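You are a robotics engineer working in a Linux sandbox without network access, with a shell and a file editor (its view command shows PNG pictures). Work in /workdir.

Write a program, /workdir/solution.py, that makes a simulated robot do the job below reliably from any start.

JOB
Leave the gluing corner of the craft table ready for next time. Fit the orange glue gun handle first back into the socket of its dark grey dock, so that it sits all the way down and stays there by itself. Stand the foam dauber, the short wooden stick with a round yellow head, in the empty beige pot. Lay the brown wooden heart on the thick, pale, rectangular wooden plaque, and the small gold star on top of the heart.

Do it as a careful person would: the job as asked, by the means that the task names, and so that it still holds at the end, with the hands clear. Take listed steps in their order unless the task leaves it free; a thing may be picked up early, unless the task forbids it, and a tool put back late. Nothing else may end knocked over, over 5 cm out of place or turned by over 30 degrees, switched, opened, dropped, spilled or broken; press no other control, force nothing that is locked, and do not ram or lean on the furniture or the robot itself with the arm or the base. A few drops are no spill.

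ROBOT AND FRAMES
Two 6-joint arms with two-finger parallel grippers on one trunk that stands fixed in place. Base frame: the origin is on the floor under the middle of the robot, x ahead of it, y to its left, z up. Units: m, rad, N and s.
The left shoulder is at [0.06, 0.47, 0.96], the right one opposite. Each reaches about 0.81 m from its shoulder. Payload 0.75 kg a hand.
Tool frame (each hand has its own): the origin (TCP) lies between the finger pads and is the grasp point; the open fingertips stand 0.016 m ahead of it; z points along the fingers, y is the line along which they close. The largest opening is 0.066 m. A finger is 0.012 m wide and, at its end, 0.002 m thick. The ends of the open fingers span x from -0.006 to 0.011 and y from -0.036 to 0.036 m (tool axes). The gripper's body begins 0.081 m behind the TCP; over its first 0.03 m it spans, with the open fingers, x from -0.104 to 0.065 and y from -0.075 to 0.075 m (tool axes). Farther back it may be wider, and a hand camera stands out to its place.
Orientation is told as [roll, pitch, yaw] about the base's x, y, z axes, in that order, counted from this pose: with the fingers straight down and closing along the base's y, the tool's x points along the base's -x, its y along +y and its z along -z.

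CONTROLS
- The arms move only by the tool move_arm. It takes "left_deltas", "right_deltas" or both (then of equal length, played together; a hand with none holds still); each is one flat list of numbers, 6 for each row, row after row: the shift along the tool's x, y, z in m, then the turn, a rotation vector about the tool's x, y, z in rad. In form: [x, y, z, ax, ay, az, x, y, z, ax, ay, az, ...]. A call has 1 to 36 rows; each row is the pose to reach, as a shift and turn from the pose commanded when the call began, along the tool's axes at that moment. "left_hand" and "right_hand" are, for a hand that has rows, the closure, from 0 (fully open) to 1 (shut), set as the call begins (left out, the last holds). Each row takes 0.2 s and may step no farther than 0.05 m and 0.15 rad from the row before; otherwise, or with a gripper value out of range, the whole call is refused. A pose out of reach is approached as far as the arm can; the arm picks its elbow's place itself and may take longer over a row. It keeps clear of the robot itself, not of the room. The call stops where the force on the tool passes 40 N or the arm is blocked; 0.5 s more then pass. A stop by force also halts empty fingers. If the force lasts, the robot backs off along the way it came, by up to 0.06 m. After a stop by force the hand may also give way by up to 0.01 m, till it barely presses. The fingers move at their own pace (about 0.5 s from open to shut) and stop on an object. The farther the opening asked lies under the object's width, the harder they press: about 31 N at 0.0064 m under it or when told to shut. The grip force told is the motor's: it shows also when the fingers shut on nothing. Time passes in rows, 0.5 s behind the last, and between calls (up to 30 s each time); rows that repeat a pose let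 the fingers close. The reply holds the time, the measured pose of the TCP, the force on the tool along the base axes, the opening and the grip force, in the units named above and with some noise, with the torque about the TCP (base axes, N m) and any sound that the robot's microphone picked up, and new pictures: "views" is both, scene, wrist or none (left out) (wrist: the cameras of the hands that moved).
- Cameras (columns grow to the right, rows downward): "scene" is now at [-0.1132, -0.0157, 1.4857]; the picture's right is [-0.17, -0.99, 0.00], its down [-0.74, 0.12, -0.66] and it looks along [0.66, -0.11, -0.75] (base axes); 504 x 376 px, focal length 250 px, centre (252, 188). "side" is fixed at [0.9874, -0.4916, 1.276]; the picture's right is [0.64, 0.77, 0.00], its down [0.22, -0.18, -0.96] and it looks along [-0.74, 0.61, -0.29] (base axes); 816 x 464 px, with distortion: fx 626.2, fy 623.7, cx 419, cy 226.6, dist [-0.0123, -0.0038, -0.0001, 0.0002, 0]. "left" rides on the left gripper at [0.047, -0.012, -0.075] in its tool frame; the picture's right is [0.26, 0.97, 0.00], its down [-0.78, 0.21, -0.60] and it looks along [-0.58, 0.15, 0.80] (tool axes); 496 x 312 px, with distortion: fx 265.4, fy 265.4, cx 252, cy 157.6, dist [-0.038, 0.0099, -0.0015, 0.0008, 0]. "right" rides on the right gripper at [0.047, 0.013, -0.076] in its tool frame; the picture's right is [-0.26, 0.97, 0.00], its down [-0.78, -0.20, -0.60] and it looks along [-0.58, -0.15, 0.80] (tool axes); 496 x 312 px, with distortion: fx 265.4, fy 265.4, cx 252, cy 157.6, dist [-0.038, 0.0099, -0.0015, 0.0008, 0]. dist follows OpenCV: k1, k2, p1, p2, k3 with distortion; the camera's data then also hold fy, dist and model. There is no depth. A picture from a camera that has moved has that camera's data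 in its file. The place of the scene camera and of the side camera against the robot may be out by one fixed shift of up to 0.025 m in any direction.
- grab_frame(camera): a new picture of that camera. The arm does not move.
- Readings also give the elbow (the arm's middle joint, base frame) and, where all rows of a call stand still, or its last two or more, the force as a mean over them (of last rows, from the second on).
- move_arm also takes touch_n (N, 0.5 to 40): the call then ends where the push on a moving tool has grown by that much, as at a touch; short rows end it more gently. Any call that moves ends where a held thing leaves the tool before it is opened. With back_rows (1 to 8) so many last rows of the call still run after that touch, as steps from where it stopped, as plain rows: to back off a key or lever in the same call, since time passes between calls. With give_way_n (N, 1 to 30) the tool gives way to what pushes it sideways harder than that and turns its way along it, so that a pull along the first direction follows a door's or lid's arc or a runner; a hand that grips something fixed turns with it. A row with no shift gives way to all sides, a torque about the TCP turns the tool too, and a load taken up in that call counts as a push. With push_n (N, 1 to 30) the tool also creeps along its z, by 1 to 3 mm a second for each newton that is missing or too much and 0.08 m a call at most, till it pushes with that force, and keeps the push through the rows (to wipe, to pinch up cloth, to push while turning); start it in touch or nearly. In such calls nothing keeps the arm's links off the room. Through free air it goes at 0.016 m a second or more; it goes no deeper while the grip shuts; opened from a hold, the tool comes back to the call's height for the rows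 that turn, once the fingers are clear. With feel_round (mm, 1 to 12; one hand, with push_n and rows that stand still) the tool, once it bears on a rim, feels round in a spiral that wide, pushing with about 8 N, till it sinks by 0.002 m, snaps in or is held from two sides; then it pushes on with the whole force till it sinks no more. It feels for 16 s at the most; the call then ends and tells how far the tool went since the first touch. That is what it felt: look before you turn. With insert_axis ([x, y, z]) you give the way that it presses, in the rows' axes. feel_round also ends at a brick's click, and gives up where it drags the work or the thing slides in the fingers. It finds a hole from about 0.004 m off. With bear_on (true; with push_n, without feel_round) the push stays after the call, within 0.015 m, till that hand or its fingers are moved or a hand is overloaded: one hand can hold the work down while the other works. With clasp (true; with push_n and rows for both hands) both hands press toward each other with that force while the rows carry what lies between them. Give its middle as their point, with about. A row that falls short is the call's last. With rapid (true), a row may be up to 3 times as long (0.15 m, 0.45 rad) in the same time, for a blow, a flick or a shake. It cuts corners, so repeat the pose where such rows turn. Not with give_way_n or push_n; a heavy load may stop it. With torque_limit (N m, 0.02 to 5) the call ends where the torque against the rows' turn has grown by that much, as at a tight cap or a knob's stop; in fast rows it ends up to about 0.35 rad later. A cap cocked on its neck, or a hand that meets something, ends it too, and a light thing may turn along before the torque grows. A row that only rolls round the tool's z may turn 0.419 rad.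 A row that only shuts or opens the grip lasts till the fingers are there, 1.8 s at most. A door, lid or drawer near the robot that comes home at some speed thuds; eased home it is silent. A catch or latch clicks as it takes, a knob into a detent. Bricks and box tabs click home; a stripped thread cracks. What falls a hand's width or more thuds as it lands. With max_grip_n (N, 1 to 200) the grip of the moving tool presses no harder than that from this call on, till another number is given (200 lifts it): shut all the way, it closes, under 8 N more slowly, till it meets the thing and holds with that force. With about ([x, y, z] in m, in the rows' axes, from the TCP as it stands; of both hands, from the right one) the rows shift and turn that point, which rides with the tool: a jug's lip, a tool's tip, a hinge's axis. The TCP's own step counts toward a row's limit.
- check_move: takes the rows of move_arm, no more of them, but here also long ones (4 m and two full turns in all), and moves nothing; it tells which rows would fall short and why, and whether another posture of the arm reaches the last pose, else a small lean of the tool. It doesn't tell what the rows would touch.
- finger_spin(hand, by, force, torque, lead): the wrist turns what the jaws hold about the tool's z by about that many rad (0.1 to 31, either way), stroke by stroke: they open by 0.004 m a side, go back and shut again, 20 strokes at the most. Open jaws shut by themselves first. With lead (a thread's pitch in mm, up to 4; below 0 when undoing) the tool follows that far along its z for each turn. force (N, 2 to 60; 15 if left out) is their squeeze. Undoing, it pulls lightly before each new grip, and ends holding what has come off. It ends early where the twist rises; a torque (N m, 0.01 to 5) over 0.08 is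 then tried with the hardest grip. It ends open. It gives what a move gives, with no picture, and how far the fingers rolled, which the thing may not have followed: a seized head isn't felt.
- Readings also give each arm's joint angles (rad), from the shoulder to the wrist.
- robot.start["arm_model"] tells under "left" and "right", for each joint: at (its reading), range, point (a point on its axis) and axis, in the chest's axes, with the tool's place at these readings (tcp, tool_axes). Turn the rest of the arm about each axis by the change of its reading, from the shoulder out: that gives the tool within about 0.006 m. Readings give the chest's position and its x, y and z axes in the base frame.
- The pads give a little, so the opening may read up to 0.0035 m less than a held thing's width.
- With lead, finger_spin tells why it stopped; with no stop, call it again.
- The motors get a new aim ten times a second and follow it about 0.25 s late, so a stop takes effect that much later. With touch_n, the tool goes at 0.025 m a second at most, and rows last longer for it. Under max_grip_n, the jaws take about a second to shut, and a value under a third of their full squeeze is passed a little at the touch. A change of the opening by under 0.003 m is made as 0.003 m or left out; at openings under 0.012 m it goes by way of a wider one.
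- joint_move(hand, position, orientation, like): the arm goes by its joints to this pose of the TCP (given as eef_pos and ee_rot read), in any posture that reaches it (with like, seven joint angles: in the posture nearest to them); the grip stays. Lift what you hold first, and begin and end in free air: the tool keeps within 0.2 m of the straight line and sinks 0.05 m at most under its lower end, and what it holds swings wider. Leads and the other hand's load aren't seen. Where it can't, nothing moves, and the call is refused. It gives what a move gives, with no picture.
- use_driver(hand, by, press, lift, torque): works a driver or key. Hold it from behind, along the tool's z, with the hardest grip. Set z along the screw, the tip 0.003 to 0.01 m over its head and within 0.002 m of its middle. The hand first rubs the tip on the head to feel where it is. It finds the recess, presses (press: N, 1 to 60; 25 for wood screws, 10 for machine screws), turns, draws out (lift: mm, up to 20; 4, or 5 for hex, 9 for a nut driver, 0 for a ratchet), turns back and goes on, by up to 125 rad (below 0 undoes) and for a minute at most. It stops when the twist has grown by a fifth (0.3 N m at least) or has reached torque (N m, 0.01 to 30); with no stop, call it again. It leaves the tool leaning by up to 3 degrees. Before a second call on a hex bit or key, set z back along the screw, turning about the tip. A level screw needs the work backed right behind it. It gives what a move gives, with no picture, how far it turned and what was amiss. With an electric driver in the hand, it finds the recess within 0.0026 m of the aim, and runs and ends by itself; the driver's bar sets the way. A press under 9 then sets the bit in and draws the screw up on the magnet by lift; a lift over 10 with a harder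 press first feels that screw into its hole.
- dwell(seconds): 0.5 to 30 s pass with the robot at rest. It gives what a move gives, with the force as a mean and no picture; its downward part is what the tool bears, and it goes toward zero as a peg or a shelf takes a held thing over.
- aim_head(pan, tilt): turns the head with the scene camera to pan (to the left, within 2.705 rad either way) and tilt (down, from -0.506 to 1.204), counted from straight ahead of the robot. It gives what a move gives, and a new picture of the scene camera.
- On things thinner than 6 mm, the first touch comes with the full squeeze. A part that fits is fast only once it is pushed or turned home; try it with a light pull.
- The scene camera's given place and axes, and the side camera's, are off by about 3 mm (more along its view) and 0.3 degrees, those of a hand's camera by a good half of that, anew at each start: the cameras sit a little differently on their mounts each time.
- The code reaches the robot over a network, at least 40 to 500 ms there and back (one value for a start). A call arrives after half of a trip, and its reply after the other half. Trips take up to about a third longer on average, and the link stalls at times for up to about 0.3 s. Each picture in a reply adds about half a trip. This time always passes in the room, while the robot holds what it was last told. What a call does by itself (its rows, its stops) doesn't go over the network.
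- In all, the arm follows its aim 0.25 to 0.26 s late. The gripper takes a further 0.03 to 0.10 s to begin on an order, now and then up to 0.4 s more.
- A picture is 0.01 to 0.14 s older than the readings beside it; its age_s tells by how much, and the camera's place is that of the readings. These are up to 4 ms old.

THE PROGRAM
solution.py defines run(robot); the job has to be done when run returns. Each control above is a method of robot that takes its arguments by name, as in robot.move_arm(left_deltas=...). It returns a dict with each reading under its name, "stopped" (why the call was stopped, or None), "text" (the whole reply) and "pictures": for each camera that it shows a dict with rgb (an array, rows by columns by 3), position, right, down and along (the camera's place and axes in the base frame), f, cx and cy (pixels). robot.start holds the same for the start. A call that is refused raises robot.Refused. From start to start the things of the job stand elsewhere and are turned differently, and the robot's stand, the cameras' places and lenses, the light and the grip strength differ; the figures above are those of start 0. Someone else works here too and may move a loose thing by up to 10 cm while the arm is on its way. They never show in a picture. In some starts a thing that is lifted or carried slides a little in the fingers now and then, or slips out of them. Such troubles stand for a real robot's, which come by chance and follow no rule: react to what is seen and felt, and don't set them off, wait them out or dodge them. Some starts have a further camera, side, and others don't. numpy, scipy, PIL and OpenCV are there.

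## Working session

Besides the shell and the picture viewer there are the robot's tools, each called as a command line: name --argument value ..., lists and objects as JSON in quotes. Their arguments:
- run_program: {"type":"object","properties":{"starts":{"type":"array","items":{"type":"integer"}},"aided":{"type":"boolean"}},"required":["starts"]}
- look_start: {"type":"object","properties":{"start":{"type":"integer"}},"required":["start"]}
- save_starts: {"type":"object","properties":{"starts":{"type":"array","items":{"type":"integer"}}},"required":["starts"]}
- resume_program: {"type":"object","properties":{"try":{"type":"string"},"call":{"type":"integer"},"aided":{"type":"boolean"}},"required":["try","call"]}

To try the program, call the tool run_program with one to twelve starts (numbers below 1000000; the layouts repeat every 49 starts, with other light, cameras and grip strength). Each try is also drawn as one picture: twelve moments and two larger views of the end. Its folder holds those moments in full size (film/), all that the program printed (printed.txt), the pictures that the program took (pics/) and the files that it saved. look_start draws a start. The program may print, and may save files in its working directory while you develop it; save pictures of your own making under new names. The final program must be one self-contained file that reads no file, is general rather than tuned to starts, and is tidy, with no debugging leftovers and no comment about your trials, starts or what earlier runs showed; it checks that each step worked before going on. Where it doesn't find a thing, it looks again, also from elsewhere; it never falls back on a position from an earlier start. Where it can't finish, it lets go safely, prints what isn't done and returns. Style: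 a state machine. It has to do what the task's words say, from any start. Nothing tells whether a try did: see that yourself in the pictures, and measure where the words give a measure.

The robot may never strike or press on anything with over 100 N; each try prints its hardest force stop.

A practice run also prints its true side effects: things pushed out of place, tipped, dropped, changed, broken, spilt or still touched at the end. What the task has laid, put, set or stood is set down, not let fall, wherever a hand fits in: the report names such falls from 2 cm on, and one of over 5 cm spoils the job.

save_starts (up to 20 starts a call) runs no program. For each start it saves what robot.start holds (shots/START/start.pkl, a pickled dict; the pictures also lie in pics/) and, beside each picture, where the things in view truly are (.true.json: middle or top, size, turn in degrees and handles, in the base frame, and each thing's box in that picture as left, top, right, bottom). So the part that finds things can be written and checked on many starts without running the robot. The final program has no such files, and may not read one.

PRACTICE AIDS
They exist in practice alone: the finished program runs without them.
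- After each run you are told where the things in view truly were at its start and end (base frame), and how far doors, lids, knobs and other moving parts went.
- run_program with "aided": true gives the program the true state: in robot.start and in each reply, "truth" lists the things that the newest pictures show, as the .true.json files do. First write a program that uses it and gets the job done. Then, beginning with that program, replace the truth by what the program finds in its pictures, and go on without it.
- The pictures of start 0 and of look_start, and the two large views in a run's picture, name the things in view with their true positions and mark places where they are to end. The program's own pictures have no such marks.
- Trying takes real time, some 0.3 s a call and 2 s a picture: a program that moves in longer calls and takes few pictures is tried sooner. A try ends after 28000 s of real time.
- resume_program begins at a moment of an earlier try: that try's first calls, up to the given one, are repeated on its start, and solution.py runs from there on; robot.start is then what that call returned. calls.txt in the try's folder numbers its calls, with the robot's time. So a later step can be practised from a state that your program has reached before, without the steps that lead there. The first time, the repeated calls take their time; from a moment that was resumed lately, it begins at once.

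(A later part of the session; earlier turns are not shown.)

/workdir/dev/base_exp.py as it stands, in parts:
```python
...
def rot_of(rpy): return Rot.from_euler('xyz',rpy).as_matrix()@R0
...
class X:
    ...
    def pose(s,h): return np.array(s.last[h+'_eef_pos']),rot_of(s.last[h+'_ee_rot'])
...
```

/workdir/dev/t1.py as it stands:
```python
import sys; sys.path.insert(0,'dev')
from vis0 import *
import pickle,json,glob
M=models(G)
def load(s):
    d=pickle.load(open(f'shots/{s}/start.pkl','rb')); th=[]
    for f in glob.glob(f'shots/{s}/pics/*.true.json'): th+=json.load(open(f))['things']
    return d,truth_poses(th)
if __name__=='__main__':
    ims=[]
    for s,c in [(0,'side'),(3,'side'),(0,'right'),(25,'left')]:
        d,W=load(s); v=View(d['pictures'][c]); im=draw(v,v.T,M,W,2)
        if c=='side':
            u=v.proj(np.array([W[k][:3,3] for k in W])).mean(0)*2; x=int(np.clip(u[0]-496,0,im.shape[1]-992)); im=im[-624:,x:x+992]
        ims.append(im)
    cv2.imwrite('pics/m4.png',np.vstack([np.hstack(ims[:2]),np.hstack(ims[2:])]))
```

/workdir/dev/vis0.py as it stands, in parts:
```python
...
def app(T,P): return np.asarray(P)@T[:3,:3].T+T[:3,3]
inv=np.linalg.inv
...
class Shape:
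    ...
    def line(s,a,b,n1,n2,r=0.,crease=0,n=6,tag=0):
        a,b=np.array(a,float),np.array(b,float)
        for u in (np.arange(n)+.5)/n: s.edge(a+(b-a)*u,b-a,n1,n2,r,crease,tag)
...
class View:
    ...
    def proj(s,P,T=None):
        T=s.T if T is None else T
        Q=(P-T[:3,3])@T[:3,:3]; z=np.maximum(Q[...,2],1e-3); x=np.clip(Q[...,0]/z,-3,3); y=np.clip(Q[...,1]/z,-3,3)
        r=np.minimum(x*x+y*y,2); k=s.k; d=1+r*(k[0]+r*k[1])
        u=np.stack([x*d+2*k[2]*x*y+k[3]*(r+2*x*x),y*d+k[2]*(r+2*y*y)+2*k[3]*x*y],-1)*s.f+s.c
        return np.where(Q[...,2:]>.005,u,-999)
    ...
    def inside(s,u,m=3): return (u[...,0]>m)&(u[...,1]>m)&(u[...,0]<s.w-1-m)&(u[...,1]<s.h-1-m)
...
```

View /workdir/start0/pics/000_side.png

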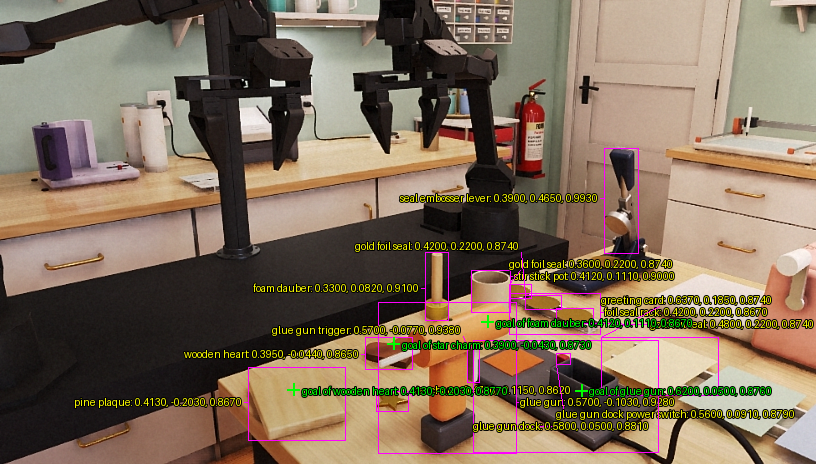

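View /workdir/start0/pics/000_scene.png

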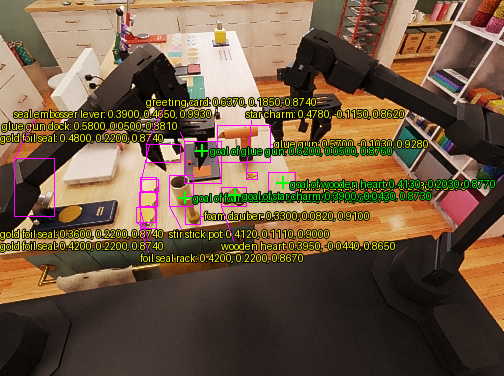

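```bash
cd /workdir; python -c "
import pickle,numpy as np,cv2
ims=[]
for r in ('005_start1','005_start9'):
  L=pickle.load(open('runs/%s/log.pkl'%r,'rb'))
  row=[]
  for n,k,x in L:
    if n=='aim_head': row.append(cv2.resize(x['pictures']['scene']['rgb'][60:216,128:376],(496,312),interpolation=cv2.INTER_CUBIC))
  W=[p['rgb'] for n,k,x in L[1:] for c,p in x.get('pictures',{}).items() if c in('left','right')]
  row+= [W[0],W[5]]
  ims.append(np.hstack(row))
cv2.imwrite('pics/a1.png',np.vstack(ims)[...,::-1])
"; cat dev/summ.py; python dev/summ.py 2>/dev/null | head -60
```

```text
import json,pickle,glob,numpy as np
for s in range(40):
    T={}
    for f in glob.glob(f'shots/{s}/pics/*.true.json'):
        for t in json.load(open(f))['things']:
            T.setdefault(t['name'],t)
    d=pickle.load(open(f'shots/{s}/start.pkl','rb'))
    o=f"{s:2d} "
    for n in ['glue gun','glue dock','foam dauber','stir stick pot','wooden heart','pine plaque','star charm']:
        t=T.get(n)
        if t is None: o+=f"|{n} none"; continue
        c=t.get('centre',t.get('top'))
        o+=f"|{n.split()[-1][:3]} {c[0]:.3f} {c[1]:6.3f} {c[2]:.3f} {t['yaw']:4.0f} {t.get('tilt','')}"
    print(o)
    if s<40: print('    ',list(d['pictures']),d['left_eef_pos'],d['right_eef_pos'],d['head pan, tilt'],d['chest position'],[T[n]['size'] for n in ['glue gun','glue dock','foam dauber','stir stick pot','wooden heart','pine plaque','star charm'] if n in T] if s<6 else '')
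 0 |gun 0.570 -0.103 0.928 -180 0|doc 0.620  0.050 0.876  -90 |dau 0.330  0.082 0.910   23 0|pot 0.412  0.111 0.900   36 0|hea 0.395 -0.044 0.865   73 0|pla 0.413 -0.203 0.867  166 0|cha 0.478 -0.115 0.862  -43 0
     ['scene', 'right', 'left', 'side'] [0.2822, 0.0691, 1.1254] [0.3023, -0.1855, 1.1272] [-0.166, 0.843] [-0.0002, 0.0001, 0.96] [[0.038, 0.183, 0.137], [0.038, 0.058], [0.036, 0.036, 0.1], [0.056, 0.055, 0.08], [0.077, 0.07, 0.01], [0.11, 0.085, 0.014], [0.029, 0.03, 0.004]]
 1 |gun 0.570 -0.053 0.928 -180 0|doc 0.620  0.100 0.876  -90 |dau 0.418  0.080 0.910   73 0|pot 0.430  0.190 0.900  114 0|hea 0.357 -0.005 0.865  161 0|pla 0.373 -0.137 0.867  178 0|cha 0.626 -0.121 0.862  -43 0
     ['scene', 'right', 'left', 'side'] [0.2606, 0.1276, 1.1267] [0.2586, -0.6505, 1.1205] [0.105, 0.75] [-0.0, -0.0, 0.9599] [[0.038, 0.183, 0.137], [0.038, 0.058], [0.036, 0.036, 0.1], [0.056, 0.055, 0.08], [0.077, 0.07, 0.01], [0.11, 0.085, 0.014], [0.029, 0.03, 0.004]]
 2 |gun 0.570 -0.054 0.928  180 0|doc 0.620  0.100 0.876  -90 |dau 0.320  0.143 0.910 -100 0|pot 0.389  0.129 0.900  -88 0|hea 0.398  0.021 0.865   50 0|pla 0.452 -0.122 0.867  174 0|cha 0.513 -0.026 0.862  -19 0
     ['scene', 'right', 'left', 'side'] [0.2558, 0.1381, 1.1529] [0.2627, -0.1223, 1.1268] [0.049, 0.792] [-0.0, 0.0001, 0.9599] [[0.038, 0.183, 0.137], [0.038, 0.058], [0.036, 0.036, 0.1], [0.056, 0.055, 0.08], [0.077, 0.07, 0.01], [0.11, 0.085, 0.014], [0.029, 0.03, 0.004]]
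 3 |gun 0.507 -0.229 0.928  135 0|doc 0.651 -0.156 0.876 -135 |dau 0.520 -0.027 0.910 -110 0|pot 0.503  0.076 0.900  -76 0|hea 0.399 -0.049 0.865   -9 0|pla 0.304 -0.160 0.867 -118 0|cha 0.427 -0.234 0.862  -36 0
     ['scene', 'right', 'left', 'side'] [0.28, 0.078, 1.1252] [0.2741, -0.2249, 1.1534] [0.117, 0.728] [-0.0002, 0.0001, 0.96] [[0.038, 0.183, 0.137], [0.038, 0.058], [0.036, 0.036, 0.1], [0.056, 0.055, 0.08], [0.077, 0.07, 0.01], [0.11, 0.085, 0.014], [0.029, 0.03, 0.004]]
 4 |gun 0.570 -0.004 0.928  180 0|doc 0.620  0.150 0.876  -90 |dau 0.438  0.142 0.910  -55 0|pot 0.329  0.206 0.900 -109 0|hea 0.359  0.053 0.865 -123 0|pla 0.369 -0.091 0.867  -52 0|cha 0.505  0.018 0.862  149 0
     ['scene', 'right', 'left', 'side'] [0.2907, 0.2032, 1.1272] [0.2825, -0.0671, 1.1253] [0.223, 0.71] [0.0002, -0.0, 0.96] [[0.038, 0.183, 0.137], [0.038, 0.058], [0.036, 0.036, 0.1], [0.056, 0.055, 0.08], [0.077, 0.07, 0.01], [0.11, 0.085, 0.014], [0.029, 0.03, 0.004]]
 5 |gun 0.570 -0.053 0.928 -180 0|doc 0.620  0.100 0.876  -90 |dau 0.420  0.099 0.910  -10 0|pot 0.338  0.164 0.900  -68 0|hea 0.405 -0.010 0.865   84 0|pla 0.423 -0.132 0.867  -21 0|cha 0.509 -0.110 0.862  162 0
     ['scene', 'right', 'left', 'side'] [0.264, 0.1197, 1.1267] [0.2593, -0.6502, 1.1185] [-0.028, 0.654] [-0.0, -0.0, 0.96] [[0.038, 0.183, 0.137], [0.038, 0.058], [0.036, 0.036, 0.1], [0.056, 0.055, 0.08], [0.077, 0.07, 0.01], [0.11, 0.085, 0.014], [0.029, 0.03, 0.004]]
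 6 |gun 0.570 -0.054 0.928  180 0|doc 0.620  0.100 0.876  -90 |dau 0.334  0.087 0.910  -64 0|pot 0.394  0.160 0.900 -174 0|hea 0.370 -0.007 0.865   83 0|pla 0.421 -0.147 0.867   40 0|cha 0.511 -0.142 0.862  155 0
     ['scene', 'right', 'left', 'side'] [0.274, 0.0943, 1.1264] [0.3111, -0.1693, 1.1263] [0.079, 0.869] [-0.0001, -0.0002, 0.9601] 
 7 |gun 0.570 -0.054 0.928  180 0|doc 0.620  0.100 0.876  -90 |dau 0.385  0.104 0.910  -28 0|pot 0.384  0.183 0.900   57 0|hea 0.347  0.027 0.865  172 0|pla 0.385 -0.114 0.867  -35 0|cha 0.474 -0.126 0.862 -106 0
     ['scene', 'right', 'left', 'side'] [0.2594, 0.1307, 1.1269] [0.2633, -0.1223, 1.1268] [0.082, 0.63] [-0.0, -0.0001, 0.9601] 
 8 |gun 0.570 -0.103 0.928 -180 0|doc 0.620  0.050 0.876  -90 |dau 0.336  0.061 0.910  165 0|pot 0.436  0.078 0.900  -89 0|hea 0.404 -0.029 0.865 -161 0|pla 0.362 -0.173 0.867  -19 0|cha 0.470 -0.154 0.862   93 0
     ['scene', 'right', 'left', 'side'] [0.2712, 0.1037, 1.1261] [0.297, -0.1931, 1.1271] [0.059, 0.7] [0.0001, -0.0, 0.96] 
 9 |gun 0.570 -0.054 0.928  180 0|doc 0.620  0.100 0.876  -90 |dau 0.442  0.032 0.910  107 0|pot 0.364  0.178 0.900  -32 0|hea 0.354 -0.013 0.865   99 0|pla 0.395 -0.153 0.867    7 0|cha 0.515 -0.143 0.862    5 0
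     ['scene', 'right', 'left', 'side'] [0.2692, 0.1083, 1.126] [0.2619, -0.1234, 1.127] [0.063, 0.785] [-0.0001, 0.0001, 0.9599] 
10 |gun 0.570 -0.054 0.928  180 0|doc 0.620  0.100 0.876  -90 |dau 0.319  0.089 0.910  -32 0|pot 0.344  0.185 0.900   86 0|hea 0.425  0.077 0.865  -84 0|pla 0.374 -0.139 0.867  -61 0|cha 0.467 -0.106 0.862   37 0
     ['scene', 'right', 'left', 'side'] [0.3006, 0.1878, 1.1273] [0.2679, -0.6395, 1.1187] [-0.162, 0.911] [0.0001, 0.0, 0.9599] 
11 |gun 0.570 -0.053 0.928 -180 0|doc 0.620  0.100 0.876  -90 |dau 0.350  0.096 0.910 -156 0|pot 0.389  0.179 0.900  -25 0|hea 0.500 -0.060 0.865  -87 0|pla 0.380 -0.145 0.867   78 0|cha 0.585 -0.182 0.862  -31 0
     ['scene', 'right', 'left', 'side'] [0.2777, 0.0855, 1.126] [0.2661, -0.1152, 1.1259] [-0.286, 0.962] [-0.0001, -0.0001, 0.9599] 
12 |gun 0.507 -0.229 0.928  135 0|doc 0.651 -0.156 0.876 -135 |dau 0.536 -0.014 0.910  135 0|pot 0.530  0.091 0.900  -27 0|hea 0.431 -0.039 0.865  -22 0|pla 0.308 -0.140 0.867 -126 0|cha 0.415 -0.216 0.862 -170 0
     ['scene', 'right', 'left', 'side'] [0.3969, 0.4704, 1.1231] [0.3036, -0.1836, 1.127] [-0.323, 0.768] [-0.0001, -0.0, 0.96] 
13 |gun 0.507 -0.229 0.928  135 0|doc 0.651 -0.156 0.876 -135 |dau 0.504 -0.042 0.910   27 0|pot 0.513  0.077 0.900  170 0|hea 0.414  0.006 0.865  -86 0|pla 0.325 -0.137 0.867   35 0|cha 0.433 -0.194 0.862  140 0
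     ['scene', 'right', 'left', 'side'] [0.2852, 0.0563, 1.1255] [0.2858, -0.2099, 1.1272] [-0.176, 0.808] [0.0001, -0.0, 0.9599] 
14 |gun 0.570 -0.053 0.928 -180 0|doc 0.620  0.100 0.876  -90 |dau 0.440  0.179 0.910  142 0|pot 0.337  0.159 0.900 -159 0|hea 0.386  0.012 0.865  -78 0|pla 0.344 -0.113 0.867   10 0|cha 0.633 -0.160 0.862   68 0
     ['scene', 'right', 'left', 'side'] [0.3136, 0.1651, 1.1266] [0.2642, -0.6453, 1.1187] [0.021, 0.773] [-0.0, 0.0001, 0.9599] 
15 |gun 0.570 -0.053 0.928 -180 0|doc 0.620  0.100 0.876  -90 |dau 0.318  0.138 0.910    5 0|pot 0.383  0.148 0.900    1 0|hea 0.346  0.053 0.865  -20 0|pla 0.405 -0.125 0.867  -51 0|cha 0.515 -0.052 0.862  -51 0
     ['scene', 'right', 'left', 'side'] [0.2658, 0.1166, 1.1267] [0.2708, -0.6364, 1.1194] [-0.171, 0.885] [-0.0, -0.0001, 0.9599] 
16 |gun 0.570 -0.053 0.928 -180 0|doc 0.620  0.100 0.876  -90 |dau 0.471  0.000 0.910 -114 0|pot 0.367  0.129 0.900 -130 0|hea 0.374  0.023 0.865 -177 0|pla 0.416 -0.154 0.867   99 0|cha 0.489 -0.096 0.862  -24 0
     ['scene', 'right', 'left', 'side'] [0.2725, 0.1003, 1.1262] [0.2552, -0.6546, 1.118] [-0.248, 0.846] [0.0001, -0.0002, 0.9601] 
17 |gun 0.570 -0.003 0.928 -180 0|doc 0.620  0.150 0.876  -90 |dau 0.317  0.208 0.910 -169 0|pot 0.396  0.174 0.900  -89 0|hea 0.396  0.055 0.865    9 0|pla 0.396 -0.110 0.867  -91 0|cha 0.478 -0.055 0.862  -80 0
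     ['scene', 'right', 'left', 'side'] [0.3013, 0.1871, 1.1265] [0.2799, -0.6245, 1.1149] [-0.051, 0.67] [-0.0001, 0.0001, 0.96] 
18 |gun 0.570  0.046 0.928  180 0|doc 0.620  0.200 0.876  -90 |dau 0.362  0.190 0.910   51 0|pot 0.391  0.264 0.900  -13 0|hea 0.379  0.104 0.865  -79 0|pla 0.377 -0.018 0.867  -74 0|cha 0.476 -0.034 0.862   93 0
     ['scene', 'right', 'left', 'side'] [0.3107, 0.2805, 1.1278] [0.2827, -0.068, 1.1252] [0.105, 0.826] [-0.0003, -0.0002, 0.96] 
19 |gun 0.570 -0.054 0.928  180 0|doc 0.620  0.100 0.876  -90 |dau 0.374  0.109 0.910   95 0|pot 0.405  0.191 0.900  101 0|hea 0.347  0.022 0.865  154 0|pla 0.397 -0.120 0.867   46 0|cha 0.528 -0.182 0.862  -90 0
     ['scene', 'right', 'left', 'side'] [0.2723, 0.1002, 1.1258] [0.2581, -0.1325, 1.1272] [0.225, 0.716] [-0.0, -0.0002, 0.9601] 
20 |gun 0.570 -0.103 0.928 -180 0|doc 0.620  0.050 0.876  -90 |dau 0.438  0.134 0.910    1 0|pot 0.340  0.119 0.900   20 0|hea 0.350 -0.045 0.865  172 0|pla 0.401 -0.197 0.867  -32 0|cha 0.501 -0.210 0.862  -72 0
     ['scene', 'right', 'left', 'side'] [0.279, 0.0819, 1.1258] [0.3049, -0.1803, 1.1271] [-0.262, 0.822] [-0.0001, -0.0, 0.96] 
21 |gun 0.570 -0.053 0.928 -180 0|doc 0.620  0.100 0.876  -90 |dau 0.328  0.077 0.910  -43 0|pot 0.371  0.161 0.900   49 0|hea 0.350 -0.010 0.865 -157 0|pla 0.363 -0.136 0.867 -150 0|cha 0.463 -0.170 0.862   80 0
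     ['scene', 'right', 'left', 'side'] [0.2698, 0.1066, 1.1258] [0.3137, -0.1654, 1.126] [0.204, 0.972] [0.0001, -0.0, 0.96] 
22 |gun 0.620 -0.053 0.928 -180 0|doc 0.670  0.100 0.876  -90 |dau 0.478  0.058 0.910  -65 0|pot 0.390  0.176 0.900   25 0|hea 0.393  0.014 0.865   78 0|pla 0.459 -0.128 0.867 -108 0|cha 0.595 -0.181 0.862 -153 0
     ['scene', 'right', 'left', 'side'] [0.2622, 0.1242, 1.1268] [0.3136, -0.1651, 1.1269] [0.284, 0.897] [0.0001, 0.0001, 0.96] 
23 |gun 0.570 -0.053 0.928 -180 0|doc 0.620  0.100 0.876  -90 |dau 0.431  0.140 0.910  155 0|pot 0.338  0.166 0.900   10 0|hea 0.407  0.006 0.865   71 0|pla 0.410 -0.122 0.867  -70 0|cha 0.508 -0.102 0.862 -131 0
     ['scene', 'right', 'left', 'side'] [0.2579, 0.1323, 1.1266] [0.264, -0.6444, 1.1196] [-0.122, 0.883] [0.0, -0.0, 0.96] 
24 |gun 0.570 -0.053 0.928 -180 0|doc 0.620  0.100 0.876  -90 |dau 0.359  0.116 0.910   -5 0|pot 0.400  0.180 0.900  180 0|hea 0.326  0.002 0.865   93 0|pla 0.373 -0.137 0.867 -122 0|cha 0.507 -0.060 0.862  -62 0
     ['scene', 'right', 'left', 'side'] [0.27, 0.1049, 1.1265] [0.2646, -0.644, 1.1195] [0.023, 0.888] [-0.0, 0.0001, 0.9598] 
25 |gun 0.570 -0.004 0.928  180 0|doc 0.620  0.150 0.876  -90 |dau 0.412  0.150 0.910  132 0|pot 0.348  0.235 0.900  115 0|hea 0.380  0.055 0.865  180 0|pla 0.348 -0.048 0.867  165 0|cha 0.475 -0.071 0.862   39 0
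     ['scene', 'right', 'left', 'side'] [0.2975, 0.1927, 1.1272] [0.2815, -0.6225, 1.1183] [0.129, 0.826] [0.0001, 0.0001, 0.96] 
26 |gun 0.620 -0.104 0.928  180 0|doc 0.670  0.050 0.876  -90 |dau 0.487  0.027 0.910  -99 0|pot 0.435  0.121 0.900 -180 0|hea 0.452 -0.054 0.865  -77 0|pla 0.498 -0.210 0.867   -7 0|cha 0.619 -0.236 0.862 -161 0
     ['scene', 'right', 'left', 'side'] [0.2717, 0.1026, 1.1261] [0.2359, -0.6727, 1.1196] [-0.012, 0.904] [0.0, -0.0001, 0.9599] 
27 |gun 0.570 -0.003 0.928 -180 0|doc 0.620  0.150 0.876  -90 |dau 0.369  0.150 0.910  -13 0|pot 0.372  0.230 0.900 -110 0|hea 0.365  0.058 0.865  -77 0|pla 0.474 -0.029 0.867   97 0|cha 0.438 -0.121 0.862  158 0
     ['scene', 'right', 'left', 'side'] [0.3054, 0.1799, 1.1262] [0.2714, -0.1019, 1.1257] [0.38, 0.838] [0.0001, -0.0, 0.96] 
28 |gun 0.570 -0.104 0.928  180 0|doc 0.620  0.050 0.876  -90 |dau 0.400  0.060 0.910    3 0|pot 0.433  0.130 0.900  -98 0|hea 0.366 -0.046 0.865   66 0|pla 0.384 -0.200 0.867  119 0|cha 0.495 -0.187 0.862  -14 0
     ['scene', 'right', 'left', 'side'] [0.269, 0.1097, 1.1258] [0.2608, -0.1274, 1.1483] [-0.017, 0.892] [0.0002, 0.0002, 0.9599] 
29 |gun 0.570 -0.003 0.928 -180 0|doc 0.620  0.150 0.876  -90 |dau 0.394  0.132 0.910 -134 0|pot 0.416  0.230 0.900  -83 0|hea 0.494 -0.001 0.865    3 0|pla 0.349 -0.068 0.867   84 0|cha 0.469 -0.112 0.862   62 0
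     ['scene', 'right', 'left', 'side'] [0.2989, 0.1911, 1.127] [0.2718, -0.1007, 1.1264] [-0.101, 0.857] [-0.0002, 0.0001, 0.9599] 
```

View /workdir/pics/a1.png

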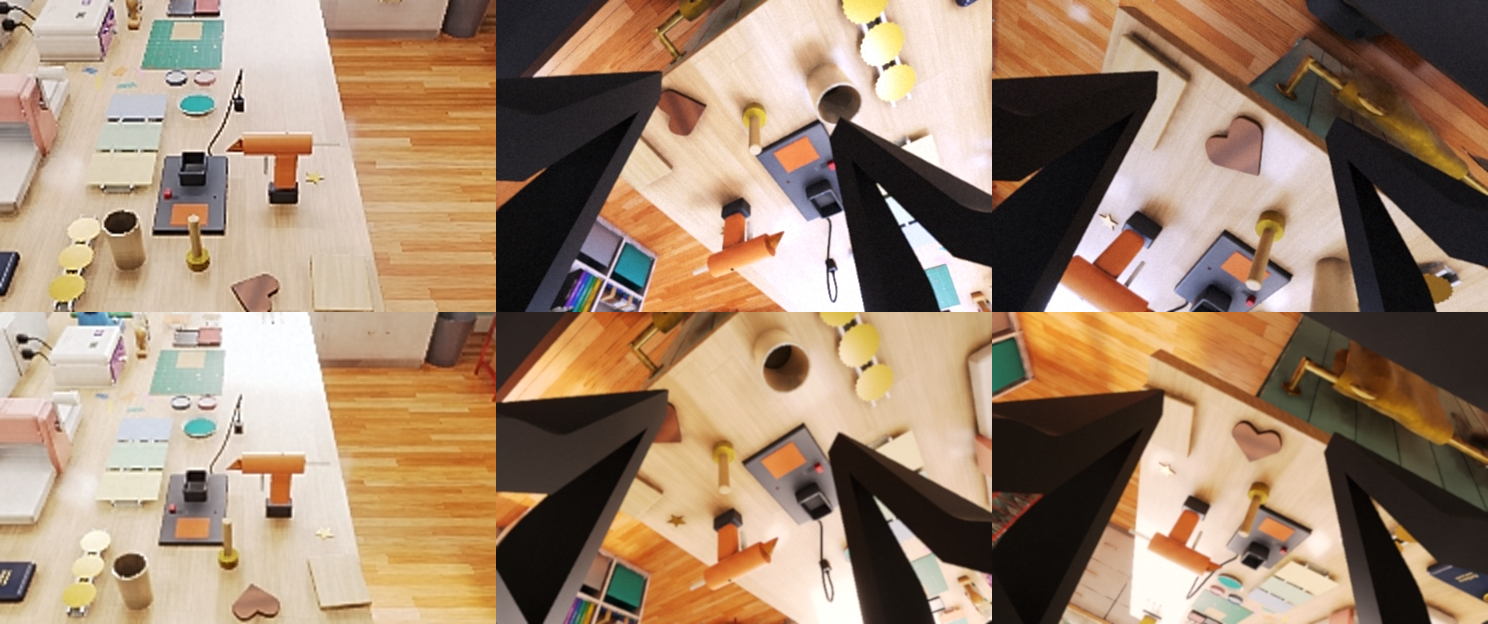

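```bash
cd /workdir; cat > dev/hand0.py <<'E'
import sys; sys.path.insert(0,'dev')
from t1 import *
from base_exp import rot_of
g,D=pickle.load(open('dev/g.pkl','rb'))
O=[]
for s,c,T in D:
    if c!='side': continue
    d,W=load(s); v=View(d['pictures']['side'])
    for h in('left','right'):
        H=pose(rot_of(d[h+'_ee_rot']),d[h+'_eef_pos']); e=app(inv(H),T[:3,3]); u=v.proj(app(H,[[0,0,.02],[0,0,-.2],[-.11,0,-.1]]),T)
        if v.inside(u,-10).all(): O.append((np.degrees(np.arctan2(e[1],-e[0])),np.linalg.norm(e)/v.f[0],s,h,T,H))
O.sort(key=lambda o:o[0]); print([(int(o[0]),round(o[1]*1000,1),o[2],o[3][0]) for o in O])
import itertools
BOX=[((-.104,-.075,-.111),(.065,.075,-.081))]
ims=[]
for k in np.linspace(0,len(O)-1,6).astype(int):
    a,r,s,h,T,H=O[k]; d,W=load(s); v=View(d['pictures']['side']); c=v.proj(app(H,[[-.02,0,-.1]]),T)[0]; sc=r/.00065
    A=np.array([[sc,0,250-sc*c[0]],[0,sc,220-sc*c[1]]]); im=cv2.warpAffine((255*(v.rgb[...,::-1]/255)**.45).astype(np.uint8),A,(500,440),flags=cv2.INTER_CUBIC)
    for lo,hi in BOX:
        C=np.array(list(itertools.product(*zip(lo,hi)))); u=v.proj(app(H,C),T)@A[:,:2].T+A[:,2]
        for i in range(8):
            for b in(1,2,4):
                if not i&b: cv2.line(im,tuple(u[i].astype(int).tolist()),tuple(u[i|b].astype(int).tolist()),(0,255,0),1)
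    for P in [[0,0,0],[.047,0,-.075],[0,0,-.2]]:
        u=v.proj(app(H,[P]),T)[0]@A[:,:2].T+A[:,2]; cv2.circle(im,tuple(u.astype(int).tolist()),3,(0,0,255),-1)
    ims.append(im)
cv2.imwrite('pics/a2.png',np.vstack([np.hstack(ims[:3]),np.hstack(ims[3:])]))
E
python dev/hand0.py
```

```text
[(-79, np.float64(2.1), 10, 'l'), (-63, np.float64(2.1), 12, 'l'), (-57, np.float64(0.9), 10, 'r'), (-56, np.float64(2.5), 30, 'l'), (-56, np.float64(2.0), 39, 'l'), (-55, np.float64(2.0), 17, 'l'), (-54, np.float64(2.1), 38, 'l'), (-54, np.float64(2.5), 25, 'l'), (-53, np.float64(2.5), 23, 'l'), (-52, np.float64(2.6), 19, 'l'), (-51, np.float64(2.4), 33, 'l'), (-46, np.float64(2.4), 19, 'r'), (-46, np.float64(2.5), 31, 'l'), (-45, np.float64(2.4), 14, 'l'), (-45, np.float64(1.9), 16, 'l'), (-44, np.float64(1.9), 15, 'l'), (-44, np.float64(2.1), 20, 'l'), (-43, np.float64(2.0), 21, 'l'), (-41, np.float64(1.9), 5, 'l'), (-41, np.float64(2.1), 22, 'l'), (-38, np.float64(2.4), 24, 'l'), (-38, np.float64(1.5), 0, 'l'), (-35, np.float64(1.8), 20, 'r'), (-34, np.float64(1.7), 21, 'r'), (-33, np.float64(1.5), 35, 'l'), (-31, np.float64(1.8), 22, 'r'), (-30, np.float64(1.7), 30, 'r'), (-26, np.float64(1.7), 23, 'r'), (-25, np.float64(1.7), 25, 'r'), (-21, np.float64(1.7), 33, 'r'), (-18, np.float64(1.8), 31, 'r'), (-17, np.float64(1.2), 17, 'r'), (-16, np.float64(1.2), 39, 'r'), (-15, np.float64(1.3), 38, 'r'), (-13, np.float64(1.9), 14, 'r'), (-8, np.float64(1.9), 24, 'r'), (-5, np.float64(1.4), 15, 'r'), (-5, np.float64(1.9), 9, 'l'), (-4, np.float64(1.4), 16, 'r'), (0, np.float64(1.5), 5, 'r'), (5, np.float64(1.9), 9, 'r'), (25, np.float64(2.0), 26, 'r'), (32, np.float64(1.5), 1, 'l'), (40, np.float64(1.7), 4, 'l'), (50, np.float64(2.0), 4, 'r'), (62, np.float64(2.7), 1, 'r'), (77, np.float64(1.4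), 13, 'r'), (96, np.float64(1.5), 6, 'r'), (97, np.float64(1.4), 8, 'r'), (109, np.float64(1.9), 29, 'r'), (116, np.float64(1.5), 29, 'l')]
```

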